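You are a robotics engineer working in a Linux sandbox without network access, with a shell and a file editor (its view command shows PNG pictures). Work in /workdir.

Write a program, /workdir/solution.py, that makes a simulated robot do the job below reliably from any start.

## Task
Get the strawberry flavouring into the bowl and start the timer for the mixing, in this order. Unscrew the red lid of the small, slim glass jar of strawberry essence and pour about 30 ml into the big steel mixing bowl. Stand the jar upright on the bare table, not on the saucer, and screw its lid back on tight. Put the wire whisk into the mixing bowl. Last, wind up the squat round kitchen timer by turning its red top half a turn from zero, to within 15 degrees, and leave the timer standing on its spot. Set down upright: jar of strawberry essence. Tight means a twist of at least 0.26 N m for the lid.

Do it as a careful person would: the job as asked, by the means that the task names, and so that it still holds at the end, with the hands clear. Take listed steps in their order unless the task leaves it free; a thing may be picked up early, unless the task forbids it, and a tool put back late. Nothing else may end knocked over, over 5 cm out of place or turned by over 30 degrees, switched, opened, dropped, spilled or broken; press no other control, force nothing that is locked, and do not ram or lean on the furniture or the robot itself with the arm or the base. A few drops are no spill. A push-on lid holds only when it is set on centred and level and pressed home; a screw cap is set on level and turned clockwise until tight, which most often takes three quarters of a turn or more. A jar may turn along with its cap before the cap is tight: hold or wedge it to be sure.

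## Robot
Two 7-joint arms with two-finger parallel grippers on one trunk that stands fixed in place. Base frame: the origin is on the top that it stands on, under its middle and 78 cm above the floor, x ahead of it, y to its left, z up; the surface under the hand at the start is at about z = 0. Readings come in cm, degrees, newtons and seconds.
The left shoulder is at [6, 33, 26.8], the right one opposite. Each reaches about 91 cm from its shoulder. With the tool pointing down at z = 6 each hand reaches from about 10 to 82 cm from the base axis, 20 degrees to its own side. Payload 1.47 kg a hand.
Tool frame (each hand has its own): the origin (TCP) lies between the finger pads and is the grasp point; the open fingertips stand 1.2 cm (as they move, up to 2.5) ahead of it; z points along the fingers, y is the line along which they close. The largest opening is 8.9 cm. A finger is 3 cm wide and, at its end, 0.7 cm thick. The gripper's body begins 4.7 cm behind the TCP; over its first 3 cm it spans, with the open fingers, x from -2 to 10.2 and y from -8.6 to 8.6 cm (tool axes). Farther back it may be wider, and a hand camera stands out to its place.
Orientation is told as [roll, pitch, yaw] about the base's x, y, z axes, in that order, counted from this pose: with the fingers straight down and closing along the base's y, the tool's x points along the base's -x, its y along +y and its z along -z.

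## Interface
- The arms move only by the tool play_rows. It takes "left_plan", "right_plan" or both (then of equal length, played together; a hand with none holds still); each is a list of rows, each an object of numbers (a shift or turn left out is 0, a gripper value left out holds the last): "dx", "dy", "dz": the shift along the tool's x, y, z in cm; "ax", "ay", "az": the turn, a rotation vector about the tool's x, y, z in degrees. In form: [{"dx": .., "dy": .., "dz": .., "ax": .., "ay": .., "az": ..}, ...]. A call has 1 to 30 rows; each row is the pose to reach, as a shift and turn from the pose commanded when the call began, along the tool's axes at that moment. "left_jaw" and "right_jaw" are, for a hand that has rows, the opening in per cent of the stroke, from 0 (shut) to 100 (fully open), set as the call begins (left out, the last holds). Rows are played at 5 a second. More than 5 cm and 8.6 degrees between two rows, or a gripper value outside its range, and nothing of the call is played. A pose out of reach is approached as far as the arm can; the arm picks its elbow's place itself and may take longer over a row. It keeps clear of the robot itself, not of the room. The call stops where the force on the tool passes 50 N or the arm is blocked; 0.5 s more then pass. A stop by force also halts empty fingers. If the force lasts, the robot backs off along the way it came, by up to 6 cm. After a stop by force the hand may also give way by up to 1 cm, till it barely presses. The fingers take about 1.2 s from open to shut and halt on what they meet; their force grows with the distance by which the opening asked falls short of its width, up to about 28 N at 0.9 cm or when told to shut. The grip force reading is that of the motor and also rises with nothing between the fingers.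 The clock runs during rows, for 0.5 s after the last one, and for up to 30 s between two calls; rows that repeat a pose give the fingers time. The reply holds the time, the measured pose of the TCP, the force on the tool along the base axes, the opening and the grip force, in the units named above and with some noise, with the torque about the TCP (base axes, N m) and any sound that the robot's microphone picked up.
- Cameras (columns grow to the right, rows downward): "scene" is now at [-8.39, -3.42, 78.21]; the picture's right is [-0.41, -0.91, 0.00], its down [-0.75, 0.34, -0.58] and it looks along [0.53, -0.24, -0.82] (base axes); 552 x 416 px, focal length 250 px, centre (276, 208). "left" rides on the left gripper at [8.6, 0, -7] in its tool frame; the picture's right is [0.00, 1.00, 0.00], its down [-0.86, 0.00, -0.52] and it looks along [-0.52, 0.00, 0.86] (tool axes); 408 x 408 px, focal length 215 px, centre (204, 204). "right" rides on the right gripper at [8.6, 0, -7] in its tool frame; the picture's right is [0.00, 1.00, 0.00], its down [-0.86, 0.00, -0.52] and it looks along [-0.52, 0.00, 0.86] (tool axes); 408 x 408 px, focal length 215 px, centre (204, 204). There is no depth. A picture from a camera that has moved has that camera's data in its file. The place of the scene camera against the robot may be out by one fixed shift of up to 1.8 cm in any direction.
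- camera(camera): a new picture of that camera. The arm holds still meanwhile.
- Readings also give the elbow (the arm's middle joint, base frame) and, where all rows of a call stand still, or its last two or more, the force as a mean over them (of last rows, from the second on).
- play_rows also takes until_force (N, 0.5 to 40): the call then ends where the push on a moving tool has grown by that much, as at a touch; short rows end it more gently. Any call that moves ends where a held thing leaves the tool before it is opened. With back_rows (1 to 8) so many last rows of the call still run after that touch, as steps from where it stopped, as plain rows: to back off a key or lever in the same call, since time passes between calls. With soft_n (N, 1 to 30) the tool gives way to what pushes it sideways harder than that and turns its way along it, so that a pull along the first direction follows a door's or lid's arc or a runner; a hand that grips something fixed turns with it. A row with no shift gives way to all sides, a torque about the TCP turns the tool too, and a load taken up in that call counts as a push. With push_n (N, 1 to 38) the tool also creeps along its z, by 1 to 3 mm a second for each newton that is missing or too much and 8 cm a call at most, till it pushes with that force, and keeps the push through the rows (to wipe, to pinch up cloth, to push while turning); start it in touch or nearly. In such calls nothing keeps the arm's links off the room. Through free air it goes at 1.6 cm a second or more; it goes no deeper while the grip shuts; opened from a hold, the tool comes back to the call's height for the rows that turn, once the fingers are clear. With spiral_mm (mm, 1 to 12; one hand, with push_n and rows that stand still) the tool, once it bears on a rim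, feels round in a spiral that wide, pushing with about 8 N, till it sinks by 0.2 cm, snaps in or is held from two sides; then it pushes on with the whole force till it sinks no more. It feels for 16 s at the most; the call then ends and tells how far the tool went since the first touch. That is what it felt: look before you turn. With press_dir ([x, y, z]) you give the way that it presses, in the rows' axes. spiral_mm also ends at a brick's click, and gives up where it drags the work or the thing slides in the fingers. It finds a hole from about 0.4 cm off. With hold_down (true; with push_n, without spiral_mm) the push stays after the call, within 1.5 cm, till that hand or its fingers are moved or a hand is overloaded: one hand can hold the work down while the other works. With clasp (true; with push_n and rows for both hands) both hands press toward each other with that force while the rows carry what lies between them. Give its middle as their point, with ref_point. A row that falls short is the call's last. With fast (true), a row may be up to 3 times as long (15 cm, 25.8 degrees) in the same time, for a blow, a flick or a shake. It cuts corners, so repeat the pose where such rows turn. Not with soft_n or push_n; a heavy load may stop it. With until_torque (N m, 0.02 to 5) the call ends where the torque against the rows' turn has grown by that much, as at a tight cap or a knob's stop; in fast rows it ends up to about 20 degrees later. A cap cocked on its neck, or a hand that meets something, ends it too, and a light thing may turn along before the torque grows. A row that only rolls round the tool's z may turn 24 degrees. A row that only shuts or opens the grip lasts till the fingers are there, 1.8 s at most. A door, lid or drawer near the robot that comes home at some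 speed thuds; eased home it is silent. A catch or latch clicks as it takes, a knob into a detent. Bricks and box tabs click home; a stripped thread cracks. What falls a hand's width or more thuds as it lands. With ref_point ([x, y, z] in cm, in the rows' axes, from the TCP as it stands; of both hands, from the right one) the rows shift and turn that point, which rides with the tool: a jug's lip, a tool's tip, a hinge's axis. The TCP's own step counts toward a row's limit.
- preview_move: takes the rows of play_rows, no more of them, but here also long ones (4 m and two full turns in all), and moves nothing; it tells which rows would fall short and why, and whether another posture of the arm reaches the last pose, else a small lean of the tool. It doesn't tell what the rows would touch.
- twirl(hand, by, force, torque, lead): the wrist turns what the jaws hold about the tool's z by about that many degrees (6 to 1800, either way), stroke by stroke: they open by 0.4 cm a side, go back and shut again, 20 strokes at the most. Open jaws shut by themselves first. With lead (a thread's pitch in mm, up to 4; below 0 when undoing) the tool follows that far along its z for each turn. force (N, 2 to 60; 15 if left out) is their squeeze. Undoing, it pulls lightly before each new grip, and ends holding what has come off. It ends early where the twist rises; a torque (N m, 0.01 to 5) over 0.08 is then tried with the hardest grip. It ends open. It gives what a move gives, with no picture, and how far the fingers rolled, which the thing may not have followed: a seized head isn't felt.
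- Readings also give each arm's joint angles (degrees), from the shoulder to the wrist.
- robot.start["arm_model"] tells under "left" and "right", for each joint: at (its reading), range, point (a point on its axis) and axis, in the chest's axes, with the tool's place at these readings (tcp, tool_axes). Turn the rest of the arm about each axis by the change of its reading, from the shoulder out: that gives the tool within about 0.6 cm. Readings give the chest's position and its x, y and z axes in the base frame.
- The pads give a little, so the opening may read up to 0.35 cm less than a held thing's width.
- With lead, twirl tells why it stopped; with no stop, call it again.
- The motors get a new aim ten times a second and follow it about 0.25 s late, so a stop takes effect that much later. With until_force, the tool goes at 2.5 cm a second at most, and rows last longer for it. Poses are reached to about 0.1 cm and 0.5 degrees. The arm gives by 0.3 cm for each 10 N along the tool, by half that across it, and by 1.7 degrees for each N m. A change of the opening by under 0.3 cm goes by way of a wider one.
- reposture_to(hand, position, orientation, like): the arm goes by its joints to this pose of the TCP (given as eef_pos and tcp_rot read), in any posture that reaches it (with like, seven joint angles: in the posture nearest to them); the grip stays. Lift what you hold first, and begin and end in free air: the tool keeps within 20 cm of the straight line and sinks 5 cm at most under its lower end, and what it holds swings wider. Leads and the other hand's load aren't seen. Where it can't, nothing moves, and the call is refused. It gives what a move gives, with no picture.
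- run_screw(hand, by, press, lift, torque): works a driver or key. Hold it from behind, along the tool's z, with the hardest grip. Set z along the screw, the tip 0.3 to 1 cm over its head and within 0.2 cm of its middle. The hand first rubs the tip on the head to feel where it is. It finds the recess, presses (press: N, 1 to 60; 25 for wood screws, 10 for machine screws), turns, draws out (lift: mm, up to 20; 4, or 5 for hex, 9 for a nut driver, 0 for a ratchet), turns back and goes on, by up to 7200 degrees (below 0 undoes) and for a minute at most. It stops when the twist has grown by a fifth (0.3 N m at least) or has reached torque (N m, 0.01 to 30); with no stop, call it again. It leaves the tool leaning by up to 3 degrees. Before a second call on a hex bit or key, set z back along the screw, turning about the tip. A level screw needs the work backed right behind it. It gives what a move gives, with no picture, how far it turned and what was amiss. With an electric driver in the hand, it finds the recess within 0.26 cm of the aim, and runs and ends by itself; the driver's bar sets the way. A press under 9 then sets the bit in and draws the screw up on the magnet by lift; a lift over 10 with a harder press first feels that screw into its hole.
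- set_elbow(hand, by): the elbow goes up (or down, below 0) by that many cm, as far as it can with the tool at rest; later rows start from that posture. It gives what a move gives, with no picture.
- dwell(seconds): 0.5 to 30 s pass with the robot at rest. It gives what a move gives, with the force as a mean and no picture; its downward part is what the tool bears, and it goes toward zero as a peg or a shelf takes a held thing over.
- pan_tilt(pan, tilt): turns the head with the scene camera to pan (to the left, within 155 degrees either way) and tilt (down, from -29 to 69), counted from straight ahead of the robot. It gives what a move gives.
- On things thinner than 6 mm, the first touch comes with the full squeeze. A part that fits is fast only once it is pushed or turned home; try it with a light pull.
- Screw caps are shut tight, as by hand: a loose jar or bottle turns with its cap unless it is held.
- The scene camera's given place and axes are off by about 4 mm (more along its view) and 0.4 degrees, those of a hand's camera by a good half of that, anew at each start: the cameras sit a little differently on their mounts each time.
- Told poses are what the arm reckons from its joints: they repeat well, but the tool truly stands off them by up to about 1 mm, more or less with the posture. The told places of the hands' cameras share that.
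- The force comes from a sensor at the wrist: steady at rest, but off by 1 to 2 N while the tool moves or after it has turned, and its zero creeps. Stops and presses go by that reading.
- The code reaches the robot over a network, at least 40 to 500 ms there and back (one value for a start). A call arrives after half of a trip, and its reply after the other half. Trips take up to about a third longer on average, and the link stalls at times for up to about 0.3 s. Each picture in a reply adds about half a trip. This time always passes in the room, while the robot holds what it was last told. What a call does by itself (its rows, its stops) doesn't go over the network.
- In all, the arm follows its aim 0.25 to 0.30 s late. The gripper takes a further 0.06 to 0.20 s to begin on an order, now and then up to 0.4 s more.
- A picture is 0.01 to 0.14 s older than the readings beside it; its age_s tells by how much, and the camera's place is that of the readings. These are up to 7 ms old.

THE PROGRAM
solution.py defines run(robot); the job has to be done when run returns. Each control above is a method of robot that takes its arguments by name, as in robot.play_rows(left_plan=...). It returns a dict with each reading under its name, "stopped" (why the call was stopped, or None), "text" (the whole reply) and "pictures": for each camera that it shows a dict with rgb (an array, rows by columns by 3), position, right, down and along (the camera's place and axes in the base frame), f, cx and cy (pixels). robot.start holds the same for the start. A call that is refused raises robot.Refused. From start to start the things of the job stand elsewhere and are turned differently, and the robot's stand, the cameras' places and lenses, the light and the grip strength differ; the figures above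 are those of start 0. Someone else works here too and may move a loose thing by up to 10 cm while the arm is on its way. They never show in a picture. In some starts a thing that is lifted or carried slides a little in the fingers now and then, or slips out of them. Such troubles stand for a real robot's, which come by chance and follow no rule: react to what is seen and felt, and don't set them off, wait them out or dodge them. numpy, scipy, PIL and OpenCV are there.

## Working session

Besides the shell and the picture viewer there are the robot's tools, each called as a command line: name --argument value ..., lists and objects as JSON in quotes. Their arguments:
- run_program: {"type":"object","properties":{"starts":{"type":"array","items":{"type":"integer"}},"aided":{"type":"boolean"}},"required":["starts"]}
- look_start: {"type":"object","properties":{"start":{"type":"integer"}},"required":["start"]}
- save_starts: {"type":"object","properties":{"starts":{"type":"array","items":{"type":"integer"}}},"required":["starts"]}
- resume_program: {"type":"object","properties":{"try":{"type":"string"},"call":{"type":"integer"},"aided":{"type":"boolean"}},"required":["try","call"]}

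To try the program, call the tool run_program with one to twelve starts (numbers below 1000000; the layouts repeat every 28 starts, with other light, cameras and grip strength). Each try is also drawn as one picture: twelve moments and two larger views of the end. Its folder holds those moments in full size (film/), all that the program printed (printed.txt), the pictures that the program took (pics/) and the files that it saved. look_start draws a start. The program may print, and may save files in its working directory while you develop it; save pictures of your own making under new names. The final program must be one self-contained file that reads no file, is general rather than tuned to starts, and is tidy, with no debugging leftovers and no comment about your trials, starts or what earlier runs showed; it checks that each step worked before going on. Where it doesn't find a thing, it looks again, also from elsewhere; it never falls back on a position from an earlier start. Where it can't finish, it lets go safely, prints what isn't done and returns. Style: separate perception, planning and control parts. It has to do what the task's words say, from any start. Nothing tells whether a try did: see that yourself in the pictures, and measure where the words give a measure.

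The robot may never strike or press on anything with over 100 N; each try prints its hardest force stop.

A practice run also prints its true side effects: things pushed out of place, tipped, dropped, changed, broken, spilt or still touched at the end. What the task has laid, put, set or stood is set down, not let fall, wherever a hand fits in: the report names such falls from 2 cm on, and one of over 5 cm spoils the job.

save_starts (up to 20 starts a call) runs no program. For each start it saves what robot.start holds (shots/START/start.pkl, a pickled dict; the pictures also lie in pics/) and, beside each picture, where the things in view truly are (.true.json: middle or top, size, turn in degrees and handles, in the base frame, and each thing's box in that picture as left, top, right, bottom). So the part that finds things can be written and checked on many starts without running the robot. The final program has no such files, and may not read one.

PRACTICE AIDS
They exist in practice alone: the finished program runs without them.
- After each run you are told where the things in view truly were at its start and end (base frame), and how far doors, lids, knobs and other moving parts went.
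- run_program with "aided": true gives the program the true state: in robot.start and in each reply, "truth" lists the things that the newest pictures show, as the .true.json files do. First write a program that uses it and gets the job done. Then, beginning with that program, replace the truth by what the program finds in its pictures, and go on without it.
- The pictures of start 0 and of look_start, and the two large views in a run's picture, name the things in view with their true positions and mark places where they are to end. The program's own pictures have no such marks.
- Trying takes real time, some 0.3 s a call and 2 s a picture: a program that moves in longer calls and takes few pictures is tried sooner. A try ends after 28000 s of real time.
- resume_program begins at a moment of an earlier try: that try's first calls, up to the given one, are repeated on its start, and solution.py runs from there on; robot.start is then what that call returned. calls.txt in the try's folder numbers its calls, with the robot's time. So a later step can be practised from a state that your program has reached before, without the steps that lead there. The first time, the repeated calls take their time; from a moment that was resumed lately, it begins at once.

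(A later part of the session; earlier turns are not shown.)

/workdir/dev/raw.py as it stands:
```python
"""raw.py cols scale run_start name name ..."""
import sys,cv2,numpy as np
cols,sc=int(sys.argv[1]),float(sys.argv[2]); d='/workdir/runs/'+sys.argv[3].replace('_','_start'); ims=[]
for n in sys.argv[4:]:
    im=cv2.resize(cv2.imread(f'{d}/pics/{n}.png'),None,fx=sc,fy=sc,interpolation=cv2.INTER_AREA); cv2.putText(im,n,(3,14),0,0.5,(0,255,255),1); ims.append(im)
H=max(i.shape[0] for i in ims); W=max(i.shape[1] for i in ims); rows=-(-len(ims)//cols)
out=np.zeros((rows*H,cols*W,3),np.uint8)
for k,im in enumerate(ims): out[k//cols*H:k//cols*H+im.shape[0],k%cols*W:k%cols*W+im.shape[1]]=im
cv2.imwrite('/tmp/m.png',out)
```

run_program --starts '[212,213,214,216,217,218,219,220,221,222,224,264]'

```text
start 212: the program ran to its end; ended at 431 s after 220 calls; force stops 0; side effects: none; picture: runs/039_start212/film.png
truly, at the start (base frame, cm): jar of strawberry essence middle [30.0, -26.6, 5.6], turned -90.0 degrees; steel mixing bowl middle [54.0, -18.6, 6.3], turned -90.0 degrees; work table top [32.0, 20.0, 0.0], turned -90.0 degrees; whisk middle [55.0, 8.6, 2.7], turned 0.0 degrees; dial middle [35.4, -12.7, 4.8], turned to 0.0 degrees (shut 0.0, open 355.0); lid middle [30.0, -26.6, 10.1], turned -90.0 degrees; rose middle [39.8, -41.2, 4.0], turned -90.0 degrees; leafy cutting middle [39.9, -44.3, 4.3], turned -90.0 degrees; kitchen timer middle [35.4, -12.7, 1.7], turned -177.0 degrees; saucer middle [30.0, -26.6, 1.0], turned -90.0 degrees; small glass middle [40.0, -42.0, 2.3], turned -90.0 degrees; lid middle [70.5, 14.4, 26.8], turned -90.0 degrees; sieve middle [36.6, 22.0, 2.7], turned -146.0 degrees; glass plate middle [41.2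, 23.8, 1.1], turned -90.0 degrees
truly, at the end (base frame, cm): jar of strawberry essence middle [16.9, -4.0, 5.0], turned -91.0 degrees; steel mixing bowl middle [54.0, -18.6, 6.3], turned -90.0 degrees; work table top [32.0, 20.0, 0.0], turned -90.0 degrees; whisk middle [49.5, -21.6, 9.8], turned 41.0 degrees; dial middle [35.2, -12.8, 4.8], turned to 180.0 degrees (shut 0.0, open 355.0); lid middle [16.9, -4.0, 9.5], turned -145.0 degrees; kitchen timer middle [35.2, -12.8, 1.7], turned -178.0 degrees; saucer middle [30.0, -26.6, 1.0], turned -90.0 degrees; sieve middle [36.6, 22.0, 2.7], turned -146.0 degrees; spoon middle [40.0, 47.9, 0.9], turned 6.0 degrees; glass plate middle [41.2, 23.8, 1.1], turned -90.0 degrees; lid middle [70.5, 14.4, 26.8], turned -90.0 degrees; lid middle [69.0, 34.4, 9.5], turned -85.0 degrees; rose middle [39.8, -41.2, 4.0], turned -90.0 degrees; teaspoon middle [43.0, 54.9, 0.7], turned -6.0 degrees; pastry brush middle [60.0, 38.4, 0.6], turned -90.0 degrees
truly, parts that move: dial turns from 0 (shut) to 355 (open) degrees: 0 at the start, 0 to 180.6 on the way, 180 at the end

start 213: the program ran to its end; ended at 399 s after 216 calls; force stops 0; side effects: none; picture: runs/039_start213/film.png
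truly, at the start (base frame, cm): jar of strawberry essence middle [27.3, -23.0, 5.6], turned -90.0 degrees; steel mixing bowl middle [63.5, -17.7, 6.3], turned 101.0 degrees; work table top [32.0, 20.0, 0.0], turned -90.0 degrees; whisk middle [52.3, 12.2, 2.7], turned 0.0 degrees; dial middle [26.9, -3.5, 4.8], turned to 0.0 degrees (shut 0.0, open 355.0); lid middle [27.3, -23.0, 10.1], turned -90.0 degrees; lid middle [67.8, 18.0, 26.8], turned -90.0 degrees; kitchen timer middle [26.9, -3.5, 1.7], turned -172.0 degrees; saucer middle [27.3, -23.0, 1.0], turned -90.0 degrees; rose middle [39.8, -41.2, 4.0], turned -90.0 degrees; sieve middle [34.0, 25.6, 2.7], turned -146.0 degrees; sunflower oil bottle middle [67.8, 18.0, 13.7], turned -90.0 degrees; leafy cutting middle [39.9, -44.3, 4.3], turned -90.0 degrees; glass plate middle [38.6, 27.4, 1.1], turned -90.0 degrees; dish of oil middle [64.3, 5.0, 2.3], turned -90.0 degrees; small glass middle [40.0, -42.0, 2.3], turned -90.0 degrees
truly, at the end (base frame, cm): jar of strawberry essence middle [38.1, -15.9, 5.0], turned -94.0 degrees; steel mixing bowl middle [63.5, -17.7, 6.3], turned 101.0 degrees; work table top [32.0, 20.0, 0.0], turned -90.0 degrees; whisk middle [58.4, -15.9, 9.8], turned -10.0 degrees; dial middle [26.9, -3.5, 4.8], turned to 180.3 degrees (shut 0.0, open 355.0); lid middle [38.1, -15.9, 9.5], turned -78.0 degrees; kitchen timer middle [26.9, -3.5, 1.7], turned -174.0 degrees; lid middle [67.8, 18.0, 26.8], turned -90.0 degrees; sieve middle [34.0, 25.6, 2.7], turned -146.0 degrees; glass plate middle [38.6, 27.4, 1.1], turned -90.0 degrees; lid middle [66.3, 38.0, 9.5], turned -85.0 degrees; saucer middle [27.3, -23.0, 1.0], turned -90.0 degrees; spoon middle [37.3, 51.5, 0.9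], turned 6.0 degrees; lid middle [68.8, 30.0, 9.5], turned -100.0 degrees; pastry brush middle [57.3, 42.0, 0.6], turned -90.0 degrees; baking powder jar middle [66.3, 38.0, 5.0], turned -85.0 degrees
truly, parts that move: dial turns from 0 (shut) to 355 (open) degrees: 0 at the start, 0 to 180.9 on the way, 180.3 at the end

start 214: the program ran to its end; ended at 525 s after 245 calls; force stops 0; side effects: none; picture: runs/039_start214/film.png
truly, at the start (base frame, cm): jar of strawberry essence middle [35.0, -23.7, 5.6], turned -90.0 degrees; steel mixing bowl middle [58.9, -16.6, 6.3], turned -85.0 degrees; work table top [37.0, 25.0, 0.0], turned -90.0 degrees; whisk middle [60.0, 11.5, 2.7], turned 0.0 degrees; dial middle [37.9, -5.2, 4.8], turned to 0.0 degrees (shut 0.0, open 355.0); lid middle [35.0, -23.7, 10.1], turned -90.0 degrees; lid middle [75.5, 17.3, 26.8], turned -90.0 degrees; rose middle [44.8, -36.2, 4.0], turned -90.0 degrees; saucer middle [35.0, -23.7, 1.0], turned -90.0 degrees; leafy cutting middle [44.9, -39.3, 4.3], turned -90.0 degrees; kitchen timer middle [37.9, -5.2, 1.7], turned -54.0 degrees
truly, at the end (base frame, cm): jar of strawberry essence middle [14.0, -2.5, 5.0], turned -86.0 degrees; steel mixing bowl middle [58.9, -16.6, 6.3], turned -85.0 degrees; work table top [37.0, 25.0, 0.0], turned -90.0 degrees; whisk middle [53.9, -18.2, 9.8], turned 16.0 degrees; dial middle [37.8, -5.2, 4.8], turned to 177.4 degrees (shut 0.0, open 355.0); kitchen timer middle [37.8, -5.2, 1.7], turned -58.0 degrees; lid middle [14.0, -2.5, 9.5], turned -144.0 degrees; sieve middle [41.7, 24.9, 2.7], turned -145.0 degrees; saucer middle [35.0, -23.7, 1.0], turned -90.0 degrees; glass plate middle [46.2, 26.7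, 1.1], turned -89.0 degrees; spoon middle [45.0, 50.8, 0.9], turned 6.0 degrees; lid middle [75.5, 17.3, 26.8], turned -90.0 degrees; egg middle [27.5, 57.9, 3.1], turned -87.0 degrees; rose middle [44.8, -36.2, 4.0], turned -90.0 degrees; measuring cup middle [26.9, 63.0, 2.9], turned 106.0 degrees; teaspoon middle [48.0, 57.8, 0.7], turned -6.0 degrees
truly, parts that move: dial turns from 0 (shut) to 355 (open) degrees: 0 at the start, 0 to 178.1 on the way, 177.4 at the end

start 216: the program ran to its end; ended at 458 s after 212 calls; force stops 0; side effects: none; picture: runs/039_start216/film.png
truly, at the start (base frame, cm): jar of strawberry essence middle [35.0, -14.8, 5.6], turned -90.0 degrees; steel mixing bowl middle [70.8, -7.1, 6.3], turned -83.0 degrees; work table top [37.0, 25.0, 0.0], turned -90.0 degrees; whisk middle [60.0, 20.4, 2.7], turned 0.0 degrees; dial middle [42.7, 10.9, 4.8], turned to 0.0 degrees (shut 0.0, open 355.0); lid middle [35.0, -14.8, 10.1], turned -90.0 degrees; saucer middle [35.0, -14.8, 1.0], turned -90.0 degrees; rose middle [44.8, -36.2, 4.0], turned -90.0 degrees; leafy cutting middle [44.9, -39.3, 4.3], turned -90.0 degrees; kitchen timer middle [42.7, 10.9, 1.7], turned -178.0 degrees; small glass middle [45.0, -37.0, 2.3], turned -90.0 degrees; lid middle [75.5, 26.2, 26.8], turned -90.0 degrees
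truly, at the end (base frame, cm): jar of strawberry essence middle [16.8, -4.0, 5.0], turned -95.0 degrees; steel mixing bowl middle [70.9, -7.1, 6.3], turned -83.0 degrees; work table top [37.0, 25.0, 0.0], turned -90.0 degrees; whisk middle [66.3, -9.2, 10.0], turned 21.0 degrees; dial middle [42.6, 10.9, 4.8], turned to 180.7 degrees (shut 0.0, open 355.0); rose middle [44.8, -36.2, 4.0], turned -90.0 degrees; leafy cutting middle [44.9, -39.3, 4.3], turned -90.0 degrees; kitchen timer middle [42.6, 10.9, 1.7], turned -179.0 degrees; small glass middle [45.0, -37.0, 2.3], turned -90.0 degrees; lid middle [75.5, 26.2, 26.8], turned -90.0 degrees; lid middle [16.8, -4.0, 9.5], turned -167.0 degrees; sieve middle [41.7, 33.8, 2.7], turned -146.0 degrees; glass plate middle [46.2, 35.6, 1.1], turned -90.0 degrees; sunflower oil bottle middle [75.5, 26.2, 13.7], turned -90.0 degrees; saucer middle [35.0, -14.8, 1.0], turned -90.0 degrees; dish of oil middle [72.0, 13.2, 2.3], turned -90.0 degrees
truly, parts that move: dial turns from 0 (shut) to 355 (open) degrees: 0 at the start, 0 to 181.2 on the way, 180.7 at the end

start 217: the program ran to its end; ended at 431 s after 219 calls; force stops 0; side effects: none; picture: runs/039_start217/film.png
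truly, at the start (base frame, cm): jar of strawberry essence middle [35.0, -15.6, 5.6], turned -90.0 degrees; steel mixing bowl middle [69.3, -12.0, 6.3], turned 29.0 degrees; work table top [37.0, 25.0, 0.0], turned -90.0 degrees; whisk middle [60.0, 19.6, 2.7], turned 0.0 degrees; dial middle [26.4, 2.4, 4.8], turned to 0.0 degrees (shut 0.0, open 355.0); lid middle [35.0, -15.6, 10.1], turned -90.0 degrees; saucer middle [35.0, -15.6, 1.0], turned -90.0 degrees; kitchen timer middle [26.4, 2.4, 1.7], turned -49.0 degrees; rose middle [44.8, -36.2, 4.0], turned -90.0 degrees; sieve middle [41.7, 32.9, 2.7], turned -146.0 degrees; leafy cutting middle [44.9, -39.3, 4.3], turned -90.0 degrees; lid middle [75.5, 25.4, 26.8], turned -90.0 degrees; glass plate middle [46.2, 34.7, 1.1], turned -90.0 degrees; small glass middle [45.0, -37.0, 2.3], turned -90.0 degrees
truly, at the end (base frame, cm): jar of strawberry essence middle [45.5, -8.5, 5.0], turned -93.0 degrees; steel mixing bowl middle [69.3, -12.0, 6.3], turned 29.0 degrees; work table top [37.0, 25.0, 0.0], turned -90.0 degrees; whisk middle [64.1, -11.0, 9.9], turned -8.0 degrees; dial middle [26.5, 2.3, 4.8], turned to 181.7 degrees (shut 0.0, open 355.0); rose middle [44.8, -36.2, 4.0], turned -90.0 degrees; leafy cutting middle [44.9, -39.3, 4.3], turned -90.0 degrees; kitchen timer middle [26.5, 2.3, 1.7], turned -49.0 degrees; lid middle [45.5, -8.5, 9.5], turned -80.0 degrees; small glass middle [45.0, -37.0, 2.3], turned -90.0 degrees; saucer middle [35.0, -15.6, 1.0], turned -90.0 degrees
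truly, parts that move: dial turns from 0 (shut) to 355 (open) degrees: 0 at the start, 0 to 182.6 on the way, 181.7 at the end

start 218: the program ran to its end; ended at 528 s after 246 calls; force stops 0; side effects: none; picture: runs/039_start218/film.png
truly, at the start (base frame, cm): jar of strawberry essence middle [35.0, -24.6, 5.6], turned -90.0 degrees; steel mixing bowl middle [59.0, -16.6, 6.3], turned -90.0 degrees; work table top [37.0, 25.0, 0.0], turned -90.0 degrees; whisk middle [60.0, 10.6, 2.7], turned 0.0 degrees; dial middle [18.7, -13.0, 4.8], turned to 0.0 degrees (shut 0.0, open 355.0); lid middle [35.0, -24.6, 10.1], turned -90.0 degrees; rose middle [44.8, -36.2, 4.0], turned -90.0 degrees; leafy cutting middle [44.9, -39.3, 4.3], turned -90.0 degrees; saucer middle [35.0, -24.6, 1.0], turned -90.0 degrees; small glass middle [45.0, -37.0, 2.3], turned -90.0 degrees; kitchen timer middle [18.7, -13.0, 1.7], turned -163.0 degrees; lid middle [75.5, 16.4, 26.8], turned -90.0 degrees
truly, at the end (base frame, cm): jar of strawberry essence middle [30.2, -4.1, 5.0], turned -85.0 degrees; steel mixing bowl middle [59.1, -16.6, 6.3], turned -90.0 degrees; work table top [37.0, 25.0, 0.0], turned -90.0 degrees; whisk middle [54.2, -16.0, 10.0], turned -9.0 degrees; dial middle [18.9, -13.0, 4.8], turned to 182.3 degrees (shut 0.0, open 355.0); lid middle [30.2, -4.1, 9.5], turned -156.0 degrees; rose middle [44.8, -36.2, 4.0], turned -90.0 degrees; leafy cutting middle [44.9, -39.3, 4.3], turned -90.0 degrees; kitchen timer middle [18.9, -13.0, 1.7], turned -162.0 degrees; small glass middle [45.0, -37.0, 2.3], turned -90.0 degrees; saucer middle [35.0, -24.6, 1.0], turned -90.0 degrees
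truly, parts that move: dial turns from 0 (shut) to 355 (open) degrees: 0 at the start, 0 to 182.9 on the way, 182.3 at the end

start 219: the program ran to its end; ended at 421 s after 218 calls; force stops 0; side effects: none; picture: runs/039_start219/film.png
truly, at the start (base frame, cm): jar of strawberry essence middle [30.0, -18.0, 5.6], turned -90.0 degrees; steel mixing bowl middle [56.3, -13.3, 6.3], turned -7.0 degrees; work table top [37.0, 25.0, 0.0], turned -90.0 degrees; whisk middle [54.9, 17.2, 2.7], turned 0.0 degrees; dial middle [10.6, 11.0, 4.8], turned to 0.0 degrees (shut 0.0, open 355.0); lid middle [30.0, -18.0, 10.1], turned -90.0 degrees; saucer middle [30.0, -18.0, 1.0], turned -90.0 degrees; rose middle [44.8, -36.2, 4.0], turned -90.0 degrees; lid middle [70.5, 23.0, 26.8], turned -90.0 degrees; leafy cutting middle [44.9, -39.3, 4.3], turned -90.0 degrees; small glass middle [45.0, -37.0, 2.3], turned -90.0 degrees; sieve middle [36.6, 30.6, 2.7], turned -146.0 degrees
truly, at the end (base frame, cm): jar of strawberry essence middle [23.0, -4.0, 5.0], turned -90.0 degrees; steel mixing bowl middle [56.3, -13.3, 6.3], turned -7.0 degrees; whisk middle [50.9, -12.5, 9.7], turned -5.0 degrees; dial middle [10.7, 10.9, 4.8], turned to 180.0 degrees (shut 0.0, open 355.0); lid middle [23.0, -4.0, 9.5], turned -148.0 degrees; kitchen timer middle [10.7, 10.9, 1.7], turned -6.0 degrees; sieve middle [36.6, 30.6, 2.7], turned -146.0 degrees; spoon middle [40.0, 56.5, 0.9], turned 6.0 degrees
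truly, parts that move: dial turns from 0 (shut) to 355 (open) degrees: 0 at the start, 0 to 180.6 on the way, 180 at the end

start 220: the program ran to its end; ended at 426 s after 213 calls; force stops 0; side effects: none; picture: runs/039_start220/film.png
truly, at the start (base frame, cm): jar of strawberry essence middle [26.1, -23.0, 5.6], turned -90.0 degrees; steel mixing bowl middle [61.2, -20.6, 6.3], turned -90.0 degrees; work table top [32.0, 20.0, 0.0], turned -90.0 degrees; whisk middle [51.1, 12.2, 2.7], turned 0.0 degrees; dial middle [41.2, -12.2, 4.8], turned to 0.0 degrees (shut 0.0, open 355.0); lid middle [66.6, 18.0, 26.8], turned -90.0 degrees; lid middle [26.1, -23.0, 10.1], turned -90.0 degrees; kitchen timer middle [41.2, -12.2, 1.7], turned 159.0 degrees; sunflower oil bottle middle [66.6, 18.0, 13.7], turned -90.0 degrees; sieve middle [32.8, 25.6, 2.7], turned -146.0 degrees; dish of oil middle [63.1, 5.0, 2.3], turned -90.0 degrees; glass plate middle [37.4, 27.4, 1.1], turned -90.0 degrees; rose middle [39.8, -41.2, 4.0], turned -90.0 degrees; saucer middle [26.1, -23.0, 1.0], turned -90.0 degrees; leafy cutting middle [39.9, -44.3, 4.3], turned -90.0 degrees
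truly, at the end (base frame, cm): jar of strawberry essence middle [23.1, -5.4, 5.0], turned -89.0 degrees; steel mixing bowl middle [61.2, -20.6, 6.3], turned -90.0 degrees; work table top [32.0, 20.0, 0.0], turned -90.0 degrees; whisk middle [57.3, -24.0, 9.9], turned 37.0 degrees; dial middle [41.2, -12.1, 4.8], turned to 179.4 degrees (shut 0.0, open 355.0); lid middle [23.1, -5.4, 9.5], turned -151.0 degrees; kitchen timer middle [41.2, -12.1, 1.7], turned 158.0 degrees; lid middle [66.6, 18.0, 26.8], turned -90.0 degrees; sieve middle [32.8, 25.6, 2.7], turned -146.0 degrees; lid middle [65.1, 38.0, 9.5], turned -85.0 degrees; glass plate middle [37.4, 27.4, 1.1], turned -90.0 degrees; saucer middle [26.1, -23.0, 1.0], turned -90.0 degrees; spoon middle [36.1, 51.5, 0.9], turned 6.0 degrees; lid middle [67.6, 30.0, 9.5], turned -100.0 degrees; pastry brush middle [56.1, 42.0, 0.6], turned -90.0 degrees; rose middle [39.8, -41.2, 4.0], turned -90.0 degrees
truly, parts that move: dial turns from 0 (shut) to 355 (open) degrees: 0 at the start, 0 to 179.9 on the way, 179.4 at the end

start 221: the program ran to its end; ended at 466 s after 217 calls; force stops 0; side effects: none; picture: runs/039_start221/film.png
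truly, at the start (base frame, cm): jar of strawberry essence middle [28.2, -18.0, 5.6], turned -90.0 degrees; steel mixing bowl middle [56.2, -11.4, 6.3], turned 176.0 degrees; work table top [27.0, 25.0, 0.0], turned -90.0 degrees; whisk middle [53.2, 17.2, 2.7], turned 0.0 degrees; dial middle [11.2, -6.0, 4.8], turned to 0.0 degrees (shut 0.0, open 355.0); lid middle [28.2, -18.0, 10.1], turned -90.0 degrees; lid middle [68.7, 23.0, 26.8], turned -90.0 degrees; rose middle [34.8, -36.2, 4.0], turned -90.0 degrees; leafy cutting middle [34.9, -39.3, 4.3], turned -90.0 degrees; saucer middle [28.2, -18.0, 1.0], turned -90.0 degrees; sieve middle [34.8, 30.6, 2.7], turned -146.0 degrees; small glass middle [35.0, -37.0, 2.3], turned -90.0 degrees; sunflower oil bottle middle [68.7, 23.0, 13.7], turned -90.0 degrees; glass plate middle [39.4, 32.4, 1.1], turned -90.0 degrees
truly, at the end (base frame, cm): jar of strawberry essence middle [24.5, -1.0, 5.0], turned -89.0 degrees; steel mixing bowl middle [56.2, -11.4, 6.3], turned 176.0 degrees; work table top [27.0, 25.0, 0.0], turned -90.0 degrees; whisk middle [51.4, -10.9, 10.1], turned -2.0 degrees; dial middle [11.0, -6.1, 4.8], turned to 178.4 degrees (shut 0.0, open 355.0); lid middle [24.5, -1.0, 9.5], turned -94.0 degrees; rose middle [34.8, -36.2, 4.0], turned -90.0 degrees; leafy cutting middle [34.9, -39.3, 4.3], turned -90.0 degrees; kitchen timer middle [11.0, -6.1, 1.7], turned 25.0 degrees; small glass middle [35.0, -37.0, 2.3], turned -90.0 degrees; saucer middle [28.2, -18.0, 1.0], turned -90.0 degrees
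truly, parts that move: dial turns from 0 (shut) to 355 (open) degrees: 0 at the start, 0 to 179 on the way, 178.4 at the end

start 222: the program ran to its end; ended at 458 s after 218 calls; force stops 0; side effects: none; picture: runs/039_start222/film.png
truly, at the start (base frame, cm): jar of strawberry essence middle [35.0, -23.2, 5.6], turned -90.0 degrees; steel mixing bowl middle [61.2, -16.3, 6.3], turned 172.0 degrees; work table top [37.0, 25.0, 0.0], turned -90.0 degrees; whisk middle [60.0, 12.1, 2.7], turned 0.0 degrees; dial middle [32.2, -10.1, 4.8], turned to 0.0 degrees (shut 0.0, open 355.0); lid middle [35.0, -23.2, 10.1], turned -90.0 degrees; kitchen timer middle [32.2, -10.1, 1.7], turned -110.0 degrees; sieve middle [41.6, 25.4, 2.7], turned -146.0 degrees
truly, at the end (base frame, cm): jar of strawberry essence middle [14.0, -5.5, 5.0], turned -90.0 degrees; steel mixing bowl middle [61.2, -16.3, 6.3], turned 172.0 degrees; whisk middle [56.1, -17.6, 9.9], turned 15.0 degrees; dial middle [32.3, -10.1, 4.8], turned to 180.9 degrees (shut 0.0, open 355.0); lid middle [14.0, -5.5, 9.5], turned -110.0 degrees; kitchen timer middle [32.3, -10.1, 1.7], turned -110.0 degrees; saucer middle [35.0, -23.2, 1.0], turned -90.0 degrees; sieve middle [41.6, 25.4, 2.7], turned -146.0 degrees; glass plate middle [46.2, 27.2, 1.1], turned -90.0 degrees; spoon middle [45.0, 51.3, 0.9], turned 6.0 degrees; rose middle [44.8, -36.2, 4.0], turned -90.0 degrees; lid middle [75.5, 17.8, 26.8], turned -90.0 degrees; egg middle [27.5, 58.4, 3.1], turned -87.0 degrees; leafy cutting middle [44.9, -39.3, 4.3], turned -90.0 degrees; measuring cup middle [26.9, 63.5, 2.9], turned 106.0 degrees; teaspoon middle [48.0, 58.3, 0.7], turned -6.0 degrees
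truly, parts that move: dial turns from 0 (shut) to 355 (open) degrees: 0 at the start, 0 to 181.4 on the way, 180.9 at the end

start 224: the program ran to its end; ended at 426 s after 216 calls; force stops 0; side effects: none; picture: runs/039_start224/film.png
truly, at the start (base frame, cm): jar of strawberry essence middle [30.0, -24.1, 5.6], turned -90.0 degrees; steel mixing bowl middle [54.0, -16.1, 6.3], turned -90.0 degrees; work table top [32.0, 25.0, 0.0], turned -90.0 degrees; whisk middle [55.0, 11.1, 2.7], turned 0.0 degrees; dial middle [13.1, -4.0, 4.8], turned to 0.0 degrees (shut 0.0, open 355.0); lid middle [30.0, -24.1, 10.1], turned -90.0 degrees; rose middle [39.8, -36.2, 4.0], turned -90.0 degrees; lid middle [70.5, 16.9, 26.8], turned -90.0 degrees; saucer middle [30.0, -24.1, 1.0], turned -90.0 degrees; leafy cutting middle [39.9, -39.3, 4.3], turned -90.0 degrees; small glass middle [40.0, -37.0, 2.3], turned -90.0 degrees; sieve middle [36.6, 24.5, 2.7], turned -146.0 degrees; glass plate middle [41.2, 26.3, 1.1], turned -90.0 degrees; kitchen timer middle [13.1, -4.0, 1.7], turned 96.0 degrees; sunflower oil bottle middle [70.5, 16.9, 13.7], turned -90.0 degrees
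truly, at the end (base frame, cm): jar of strawberry essence middle [26.1, 0.5, 5.0], turned -93.0 degrees; steel mixing bowl middle [54.0, -16.1, 6.3], turned -90.0 degrees; work table top [32.0, 25.0, 0.0], turned -90.0 degrees; whisk middle [48.7, -15.4, 9.8], turned -6.0 degrees; dial middle [13.1, -3.9, 4.8], turned to 179.7 degrees (shut 0.0, open 355.0); lid middle [26.1, 0.5, 9.5], turned -111.0 degrees; rose middle [39.8, -36.2, 4.0], turned -90.0 degrees; leafy cutting middle [39.9, -39.3, 4.3], turned -90.0 degrees; kitchen timer middle [13.1, -3.9, 1.7], turned 94.0 degrees; small glass middle [40.0, -37.0, 2.3], turned -90.0 degrees; saucer middle [30.0, -24.1, 1.0], turned -90.0 degrees
truly, parts that move: dial turns from 0 (shut) to 355 (open) degrees: 0 at the start, 0 to 181.4 on the way, 179.7 at the end

start 264: the program ran to its end; ended at 460 s after 218 calls; force stops 0; side effects: none; picture: runs/039_start264/film.png
truly, at the start (base frame, cm): jar of strawberry essence middle [30.0, -27.4, 5.6], turned -90.0 degrees; steel mixing bowl middle [54.1, -21.6, 6.3], turned -87.0 degrees; work table top [32.0, 20.0, 0.0], turned -90.0 degrees; whisk middle [55.0, 7.8, 2.7], turned 0.0 degrees; dial middle [24.3, -9.4, 4.8], turned to 0.0 degrees (shut 0.0, open 355.0); lid middle [30.0, -27.4, 10.1], turned -90.0 degrees; lid middle [70.5, 13.6, 26.8], turned -90.0 degrees; rose middle [39.8, -41.2, 4.0], turned -90.0 degrees; saucer middle [30.0, -27.4, 1.0], turned -90.0 degrees; leafy cutting middle [39.9, -44.3, 4.3], turned -90.0 degrees; kitchen timer middle [24.3, -9.4, 1.7], turned 53.0 degrees; small glass middle [40.0, -42.0, 2.3], turned -90.0 degrees
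truly, at the end (base frame, cm): jar of strawberry essence middle [30.4, 0.5, 5.0], turned -91.0 degrees; steel mixing bowl middle [54.2, -21.6, 6.3], turned -87.0 degrees; work table top [32.0, 20.0, 0.0], turned -90.0 degrees; whisk middle [49.2, -23.0, 9.9], turned 10.0 degrees; dial middle [24.3, -9.4, 4.8], turned to 180.8 degrees (shut 0.0, open 355.0); lid middle [30.4, 0.5, 9.5], turned -108.0 degrees; rose middle [39.8, -41.2, 4.0], turned -90.0 degrees; kitchen timer middle [24.3, -9.4, 1.7], turned 51.0 degrees; leafy cutting middle [39.9, -44.3, 4.3], turned -90.0 degrees; small glass middle [40.0, -42.0, 2.3], turned -90.0 degrees; saucer middle [30.0, -27.4, 1.0], turned -90.0 degrees
truly, parts that move: dial turns from 0 (shut) to 355 (open) degrees: 0 at the start, 0 to 181.3 on the way, 180.8 at the end
```

```bash
cd /workdir; md5sum solution.py runs/039_start214/solution.py; rm -f /tmp/m.png; for d in runs/039_start*; do echo "${d: -3}: $(ls $d/pics/*.png | xargs -n1 basename | sed -E 's/^[0-9]+_(.).*/\1/' | tr -d '\n') | $(cat $d/printed.txt)"; done; for s in 214 218; do echo $s $(ls runs/039_start$s/pics/*.png | xargs -n1 basename | sed 's/.png//'); done; python - <<'E'
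import glob,cv2,numpy as np
ims=[]
for d in sorted(glob.glob('/workdir/runs/039_start*')):
    f=sorted(glob.glob(d+'/pics/*.png'))[-5]
    im=cv2.resize(cv2.imread(f),(300,300),interpolation=cv2.INTER_AREA); cv2.putText(im,d[-3:]+' '+f.split('/')[-1][:-4],(3,14),0,0.5,(0,255,255),1); ims.append(im)
cv2.imwrite('/tmp/m.png',np.vstack([np.hstack(ims[i:i+4]) for i in (0,4,8)]))
E
```

```text
b689756c33e443c8bca204cc919b8974  solution.py
b689756c33e443c8bca204cc919b8974  runs/039_start214/solution.py
212: lrslrslrrrrrsllrrrllrslrsrrslrrrlrrrlrrrsrrrrr | 
213: lrslrslrrrrrsllrrrllrslrsrrslrrrlrrrlrrrsrrrrr | 
214: lrslrslrrrrrsllrrrllrslrsrrslrrrlrrrlrrlrslrrrrsrrrrr | 
216: lrslrslrrrrrsllrrrllrslrsrrslrrrlrrrlrrrsrllll | 
217: lrslrslrrrrrsllrrrllrslrsrrslrrrlrrrlrrrsrllll | 
218: lrslrslrrrrrsllrrrllrslrsrrslrrrlrrrlrrlrslrrrrsrllll | 
219: lrslrslrrrrrsllrrrllrslrsrrslrrrlrrrlrrrsrrrrr | 
220: lrslrslrrrrrsllrrrllrslrsrrslrrrlrrrlrrrsrrrrr | 
221: lrslrslrrrrrsllrrrllrslrsrrslrrrlrrrlrrrsrllll | 
222: lrslrslrrrrrsllrrrllrslrsrrslrrrlrrrlrrrsrrrrr | 
224: lrslrslrrrrrsllrrrllrslrsrrslrrrlrrrlrrrsrllll | 
264: lrslrslrrrrrsllrrrllrslrsrrslrrrlrrrlrrrsrllll | 
214 000_left 000_right 000_scene 006_left 007_right 008_scene 015_left 016_right 023_right 025_right 028_right 030_right 031_scene 047_left 050_left 058_right 060_right 063_right 097_left 098_left 103_right 104_scene 108_left 109_right 110_scene 115_right 116_right 117_scene 125_left 130_right 132_right 135_right 145_left 151_right 153_right 155_right 192_left 198_right 200_right 219_left 220_right 221_scene 226_left 227_right 232_right 234_right 244_right 245_scene 251_right 257_right 259_right 261_right 283_right
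218 000_left 000_right 000_scene 006_left 007_right 008_scene 015_left 016_right 023_right 025_right 028_right 030_right 031_scene 046_left 048_left 057_right 059_right 062_right 101_left 102_left 107_right 108_scene 112_left 113_right 114_scene 119_right 120_right 121_scene 129_left 134_right 136_right 139_right 149_left 155_right 157_right 159_right 200_left 206_right 208_right 222_left 223_right 224_scene 229_left 230_right 235_right 237_right 244_right 245_scene 251_right 258_left 260_left 262_left 284_left
```

```bash
cd /workdir && md5sum solution.py && wc -l solution.py && ls -la /tmp/m.png
```

```text
b689756c33e443c8bca204cc919b8974  solution.py
1830 solution.py
-rw-r--r-- 1 agent agent 1563504 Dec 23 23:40 /tmp/m.png
```

View /tmp/m.png

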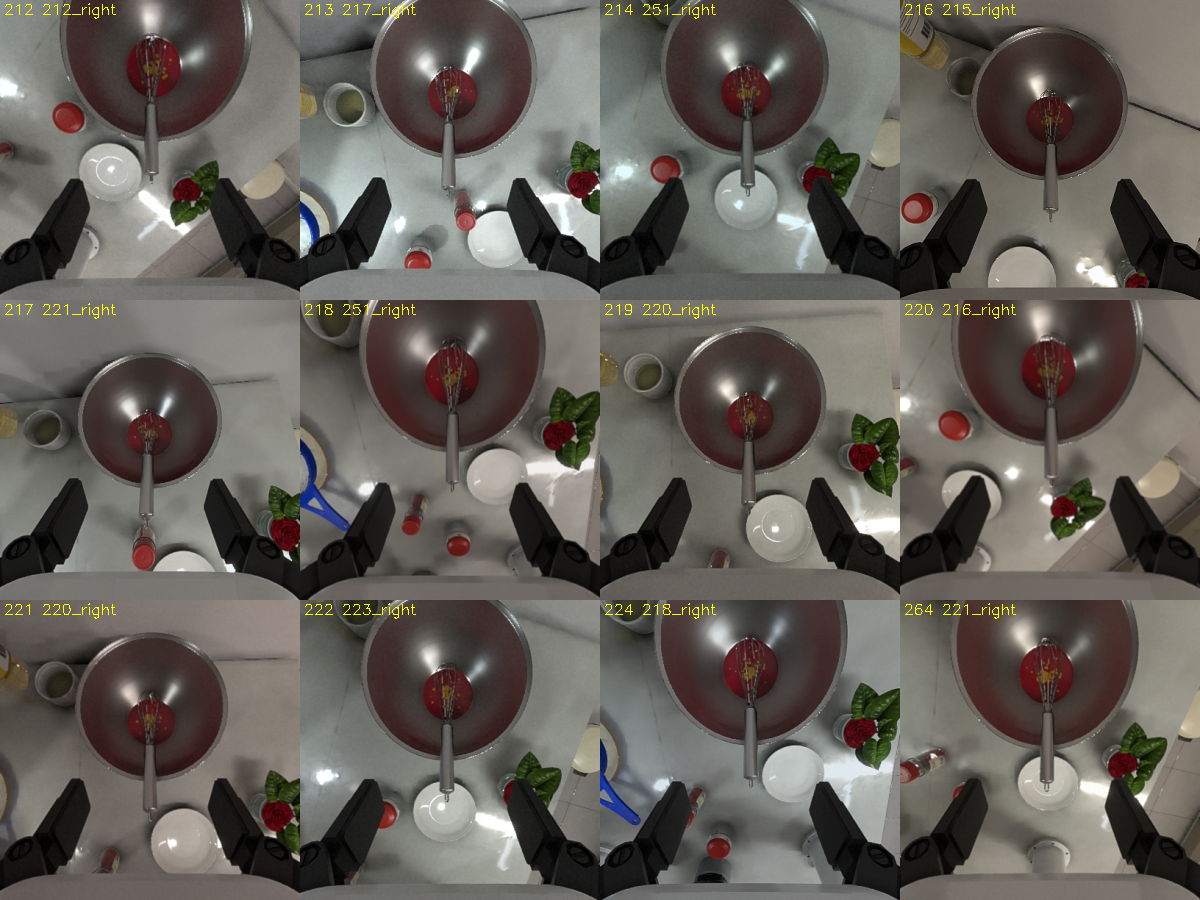

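```bash
cd /workdir && python dev/raw.py 4 0.75 039_214 198_right 200_right 232_right 234_right && cp /tmp/m.png /tmp/m214.png; ls -d */039_218* 2>/dev/null; d=$(ls -d */039_218* | head -1); ls $d/pics | grep png | awk -F_ '$1>=200 && $1<=255' | tr '\n' ' '; python dev/raw.py 4 0.75 039_218 206_right 208_right 235_right 237_right && cp /tmp/m.png /tmp/m218.png
```

```text
ls: cannot access '*/039_218*': No such file or directory
ls: cannot access '/pics': No such file or directory
```

```bash
cd /workdir && cat dev/raw.py; ls; ls -la /tmp/m214.png /tmp/m218.png
```

```text
"""raw.py cols scale run_start name name ..."""
import sys,cv2,numpy as np
cols,sc=int(sys.argv[1]),float(sys.argv[2]); d='/workdir/runs/'+sys.argv[3].replace('_','_start'); ims=[]
for n in sys.argv[4:]:
    im=cv2.resize(cv2.imread(f'{d}/pics/{n}.png'),None,fx=sc,fy=sc,interpolation=cv2.INTER_AREA); cv2.putText(im,n,(3,14),0,0.5,(0,255,255),1); ims.append(im)
H=max(i.shape[0] for i in ims); W=max(i.shape[1] for i in ims); rows=-(-len(ims)//cols)
out=np.zeros((rows*H,cols*W,3),np.uint8)
for k,im in enumerate(ims): out[k//cols*H:k//cols*H+im.shape[0],k%cols*W:k%cols*W+im.shape[1]]=im
cv2.imwrite('/tmp/m.png',out)
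__pycache__
dev
pics
runs
shots
solution.py
start0
-rw-r--r-- 1 agent agent 581889 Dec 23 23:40 /tmp/m214.png
-rw-r--r-- 1 agent agent 504683 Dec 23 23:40 /tmp/m218.png
```

View /tmp/m214.png

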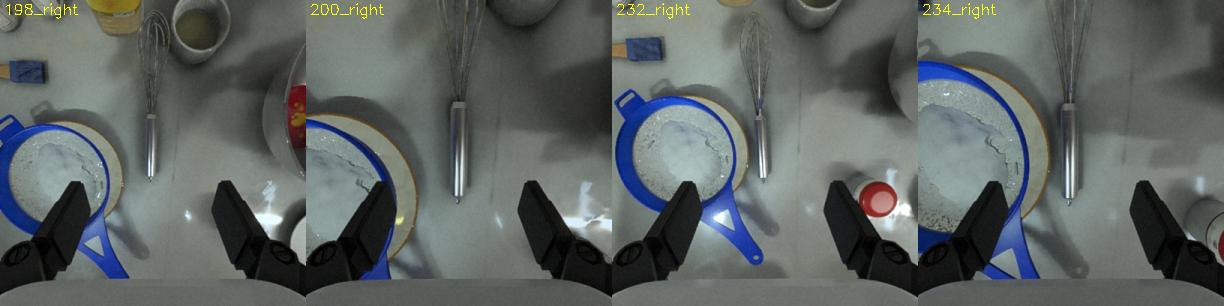

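View /tmp/m218.png

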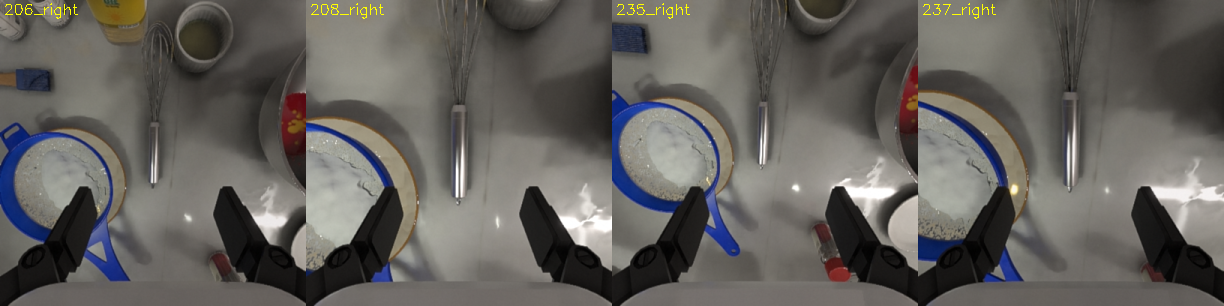

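```bash
cd /workdir/runs && ls 039_start214; echo; awk '{print}' 039_start214/calls.txt | sed -n '195,255p' | cut -c1-260; echo ------; sed -n '203,255p' 039_start218/calls.txt | cut -c1-260
```

```text
calls.txt
film
film.png
pics
printed.txt
solution.py

195 430.3 s play_rows
196 430.5 s camera
197 433.1 s play_rows
198 433.3 s camera
199 436.1 s play_rows
200 438.4 s play_rows
201 439.8 s play_rows
202 441.2 s play_rows
203 442.8 s play_rows
204 444.5 s play_rows
205 447.3 s play_rows
206 452.3 s play_rows
207 452.5 s camera
208 452.8 s camera
209 456.6 s play_rows
210 462.0 s play_rows
211 463.3 s play_rows
212 465.5 s play_rows
213 467.9 s play_rows
214 468.1 s camera
215 469.9 s play_rows
216 473.8 s reposture_to
217 480.0 s play_rows
218 481.3 s play_rows
219 481.6 s camera
220 483.9 s play_rows
221 484.1 s camera
222 487.6 s play_rows
223 487.8 s camera
224 490.4 s play_rows
225 491.6 s play_rows
226 493.7 s play_rows
227 495.1 s play_rows
228 496.4 s play_rows
229 497.8 s play_rows
230 499.2 s play_rows
231 502.9 s play_rows
232 503.9 s play_rows
233 505.3 s play_rows
234 507.5 s play_rows
235 509.6 s play_rows
236 511.0 s play_rows
237 512.4 s play_rows
238 513.7 s play_rows
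239 515.1 s play_rows
240 518.9 s play_rows
241 519.8 s play_rows
242 521.2 s play_rows
243 523.0 s play_rows
244 523.2 s camera
245 524.9 s play_rows
------
203 446.0 s play_rows
204 447.9 s play_rows
205 450.7 s play_rows
206 454.7 s play_rows
207 455.0 s camera
208 455.4 s camera
209 459.2 s play_rows
210 464.9 s play_rows
211 466.3 s play_rows
212 468.5 s play_rows
213 470.9 s play_rows
214 471.1 s camera
215 472.7 s play_rows
216 474.4 s reposture_to
217 476.4 s reposture_to
218 482.5 s play_rows
219 483.7 s play_rows
220 484.0 s camera
221 486.3 s play_rows
222 486.6 s camera
223 490.1 s play_rows
224 490.4 s camera
225 492.9 s play_rows
226 494.2 s play_rows
227 496.3 s play_rows
228 497.7 s play_rows
229 499.1 s play_rows
230 500.4 s play_rows
231 501.8 s play_rows
232 505.7 s play_rows
233 506.6 s play_rows
234 508.0 s play_rows
235 510.2 s play_rows
236 512.2 s play_rows
237 513.6 s play_rows
238 515.0 s play_rows
239 516.4 s play_rows
240 517.8 s play_rows
241 521.5 s play_rows
242 522.5 s play_rows
243 523.9 s play_rows
244 525.6 s play_rows
245 525.9 s camera
246 527.6 s play_rows
```

```bash
cd /workdir && grep -n "def .*whisk" solution.py; ls runs/039_start214/pics | grep png | tr '\n' ' '; echo; ls runs/039_start218/pics | grep png | tr '\n' ' '
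```

```text
509:def whisk_likeness(views, strip):
585:def find_whisk(views):
595:def fit_whisk(view, middle, axis):
609:def whisk_in_bowl(bowl, bearing):
615:def find_leaning_whisk(view, bowl):
651:def whisk_balls(middle, axis):
972:def whisk_grasp(whisk, dip):
993:def whisk_route(whisk, dip, bowl, bearing):
1004:def whisk_cost(table, linkage, dip, posture, bearing, bodies):
1023:def plan_whisk(table, linkages):
1275:def release_whisk(arm):
1280:def reseat_whisk(arm, grasp):
1710:    def straddle_whisk(self, arm, dip):
1721:    def take_whisk(self):
1743:    def lay_whisk(self, arm, plan):
1759:    def whisk_leans(self, arm, plan):
1770:    def carry_whisk(self):
1782:    def place_whisk(self):
000_left.png 000_right.png 000_scene.png 006_left.png 007_right.png 008_scene.png 015_left.png 016_right.png 023_right.png 025_right.png 028_right.png 030_right.png 031_scene.png 047_left.png 050_left.png 058_right.png 060_right.png 063_right.png 097_left.png 098_left.png 103_right.png 104_scene.png 108_left.png 109_right.png 110_scene.png 115_right.png 116_right.png 117_scene.png 125_left.png 130_right.png 132_right.png 135_right.png 145_left.png 151_right.png 153_right.png 155_right.png 192_left.png 198_right.png 200_right.png 219_left.png 220_right.png 221_scene.png 226_left.png 227_right.png 232_right.png 234_right.png 244_right.png 245_scene.png 251_right.png 257_right.png 259_right.png 261_right.png 283_right.png 
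000_left.png 000_right.png 000_scene.png 006_left.png 007_right.png 008_scene.png 015_left.png 016_right.png 023_right.png 025_right.png 028_right.png 030_right.png 031_scene.png 046_left.png 048_left.png 057_right.png 059_right.png 062_right.png 101_left.png 102_left.png 107_right.png 108_scene.png 112_left.png 113_right.png 114_scene.png 119_right.png 120_right.png 121_scene.png 129_left.png 134_right.png 136_right.png 139_right.png 149_left.png 155_right.png 157_right.png 159_right.png 200_left.png 206_right.png 208_right.png 222_left.png 223_right.png 224_scene.png 229_left.png 230_right.png 235_right.png 237_right.png 244_right.png 245_scene.png 251_right.png 258_left.png 260_left.png 262_left.png 284_left.png 
```

```bash
cd /workdir && sed -n 1700,1830p solution.py; sed -n 1270,1300p solution.py
```

```text
        self.insist("lid", self.screw_lid_on)
        self.turner.park()
        release_jar(self.holder, self.hold)
        if self.sight(self.holder, "jar") is None:
            if not self.search("jar"):
                raise Trouble("the shut jar is not to be seen")
            self.insist("jar", self.raise_jar)

    # ------------------------------------------------ the whisk

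    def straddle_whisk(self, arm, dip):
        """Lowers the fingers beside the handle. Where a neighbour stops them, they nudge the whisk away from it."""
        table = self.table
        away = freer_side(arm.aim, table.obstacles("whisk"))
        for nudge in (0.45, 0.9, 0.9, 0.0):
            if not arm.attempt(whisk_grasp(table.whisk, dip), step=0.4, rest=1, until_force=5):
                return True
            arm.move(shifted(arm.aim, nudge * away + 0.1 * UP), step=0.3, rest=1)
            table.whisk = table.whisk[0] + nudge * away, table.whisk[1]
        return False

    def take_whisk(self):
        """Grips the whisk's handle and gives the plan for it, or None."""
        table = self.table
        plan = plan_whisk(table, self.linkages)
        if plan is None:
            raise Trouble("neither hand can take the whisk to the bowl")
        arm, planned = self.arms[plan.hand], whisk_grasp(table.whisk, plan.dip)
        arm.other.park()
        arm.fly(Pose(at(planned.p, HOVER_HEIGHT), planned.R), plan.posture)
        for height in (11.0, 6.0):
            if not table.spot("whisk", [arm.look()]):
                raise Lost("the whisk is not where it was")
            grasp = whisk_grasp(table.whisk, plan.dip)
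            if strayed(planned, grasp):
                return None
            arm.move(Pose(at(grasp.p, height), grasp.R), rest=1, opening=FULL_OPENING if height > 6 else WHISK_OPENING)
        if self.straddle_whisk(arm, plan.dip) and arm.grip(2 * HANDLE_RADIUS):
            return plan
        arm.set_fingers(WHISK_OPENING)
        arm.hover()
        raise Lost("the fingers missed the whisk's handle")

    def lay_whisk(self, arm, plan):
        """Takes the held whisk into the bowl and lets go. Tells whether it was still held when it met the floor."""
        route = whisk_route(self.table.whisk, plan.dip, self.table.bowl, plan.bearing)
        arm.move(route[0], step=1.0)
        arm.move(route[1], step=2.0)
        with contextlib.suppress(Slipped):
            arm.move(route[2], step=2.0, angle=4, rest=3)
            self.locate_bowl(arm)
            route = whisk_route(self.table.whisk, plan.dip, self.table.bowl, plan.bearing)
            arm.move(*route[2:4], shifted(route[4], 4.5 * UP), step=1.5, angle=4, rest=1)
            arm.feel_down(6.0, 2.0)
        held = bool(arm.load)
        release_whisk(arm)
        self.table.whisk = whisk_in_bowl(self.table.bowl, plan.bearing)
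        return held

    def whisk_leans(self, arm, plan):
        """Looks down into the bowl, and tells whether the whisk leans in it."""
        table = self.table
        over = whisk_route(table.whisk, plan.dip, table.bowl, plan.bearing)[2]
        for height in (4.0, 10.0):
            arm.attempt(shifted(over, height * UP), opening=FULL_OPENING, rest=2)
            if leaning := find_leaning_whisk(arm.look(), table.bowl):
                table.whisk = leaning
                return True
        return False

    def carry_whisk(self):
        """Takes the whisk from the table and leaves it in the bowl. If it is not seen there, it is looked for."""
        plan = self.take_whisk()
        if plan is None:
            return False
        arm = self.arms[plan.hand]
        if not self.lay_whisk(arm, plan):
            if not self.whisk_leans(arm, plan):
                raise Lost("the whisk has fallen beside the bowl")
            reseat_whisk(arm, whisk_grasp(self.table.whisk, plan.dip))
        return self.whisk_leans(arm, plan) or not self.search("whisk")

    def place_whisk(self):
        self.insist("whisk", self.carry_whisk)

    # ------------------------------------------------ the timer

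    def reach_timer(self):
        plan = plan_timer(self.table, self.linkages)
        if plan is None:
            raise Trouble("no room to take the timer")
        arm, roll = self.arms[plan[0]], plan[1]
        arm.other.park()
        return (arm, roll) if self.close_in(arm, "timer", roll, roll.first, TIMER_GRIP, TIMER_OPENING) else None

    def wind_timer(self):
        """Turns the top clockwise in as few strokes as there is room for, counting by the hand's measured roll."""
        arm, (first, last, _) = self.insist("timer", self.reach_timer)
        point, left = self.table.timer + TIMER_GRIP * UP, WINDING
        while left > 4:
            arm.swivel(first, point)
            if not arm.grip(2 * TIMER_RADIUS):
                raise Trouble(f"the fingers shut to {arm.opening:.1f} cm instead of on the timer")
            start = arm.yaw
            arm.press(WINDING_PUSH)
            stroke = rolling(arm.aim.p, first, start - left / math.ceil((left - 1) / (first - last)), 7.5)
            arm.play(stroke + stroke[-1:] * 2)
            arm.move(Pose(point, arm.aim.R))
            if start - arm.yaw < 2 or not arm.holds(2 * TIMER_RADIUS):
                raise Trouble("the timer's top does not turn")
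            left -= start - arm.yaw
            arm.set_fingers(TIMER_OPENING)
        arm.hover()
        seen = self.sight(arm, "timer")
        arm.rise()
        if seen is None or gap(seen, point) > 3.0:
            raise Trouble("the timer is not seen standing on its spot")


def run(robot):
    job = Job(robot)
    steps = [("find the things", job.survey), ("unscrew the lid", job.open_jar), ("pour the essence", job.pour),
             ("stand the jar", job.stand_jar), ("screw the lid on", job.close_jar),
             ("put the whisk into the bowl", job.place_whisk), ("wind the timer", job.wind_timer)]
    for done, (_, step) in enumerate(steps):
        try:
            step()
        except Trouble as trouble:
            job.give_up()
            print(f"Stopped: {trouble}. Not done: " + "; ".join(name for name, _ in steps[done:]) + ".")
            return
    arm.set_fingers(JAR_OPENING)
    arm.move(Pose(at(back.p, arm.aim.p[2]), back.R), step=1.0)
    arm.move(shifted(back, HOVER_HEIGHT * UP))


def release_whisk(arm):
    arm.set_fingers(3.6)
    arm.move(shifted(arm.aim, -7 * arm.aim.R[:, 2]), step=1.0)


def reseat_whisk(arm, grasp):
    """Takes hold of a whisk that has fallen into the bowl, lifts it clear and sets it down on floor and rim."""
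    above, deep = (shifted(grasp, depth * grasp.R[:, 2]) for depth in (-7.0, 0.8))
    if arm.linkage.follow(between(arm.aim, [above, deep], 6, 15), arm.joints):
        arm.move(above, rest=1, opening=WHISK_OPENING + 2)
        arm.attempt(deep, step=0.5, rest=1, until_force=4)
        with contextlib.suppress(Slipped):
            if arm.grip(2 * HANDLE_RADIUS):
                arm.move(shifted(arm.aim, 6 * UP), step=0.8, rest=2)
                arm.feel_down(7.5, 2.0)
        release_whisk(arm)


class Job:
    """The left hand holds the jar and pours, the right one turns the lid; either takes the whisk and the timer."""

    def __init__(self, robot):
        self.rig, self.table = Rig(robot), Table()
        self.arms = self.rig.arms
        self.holder, self.turner = self.arms["left"], self.arms["right"]
        self.linkages = {hand: arm.linkage for hand, arm in self.arms.items()}
```

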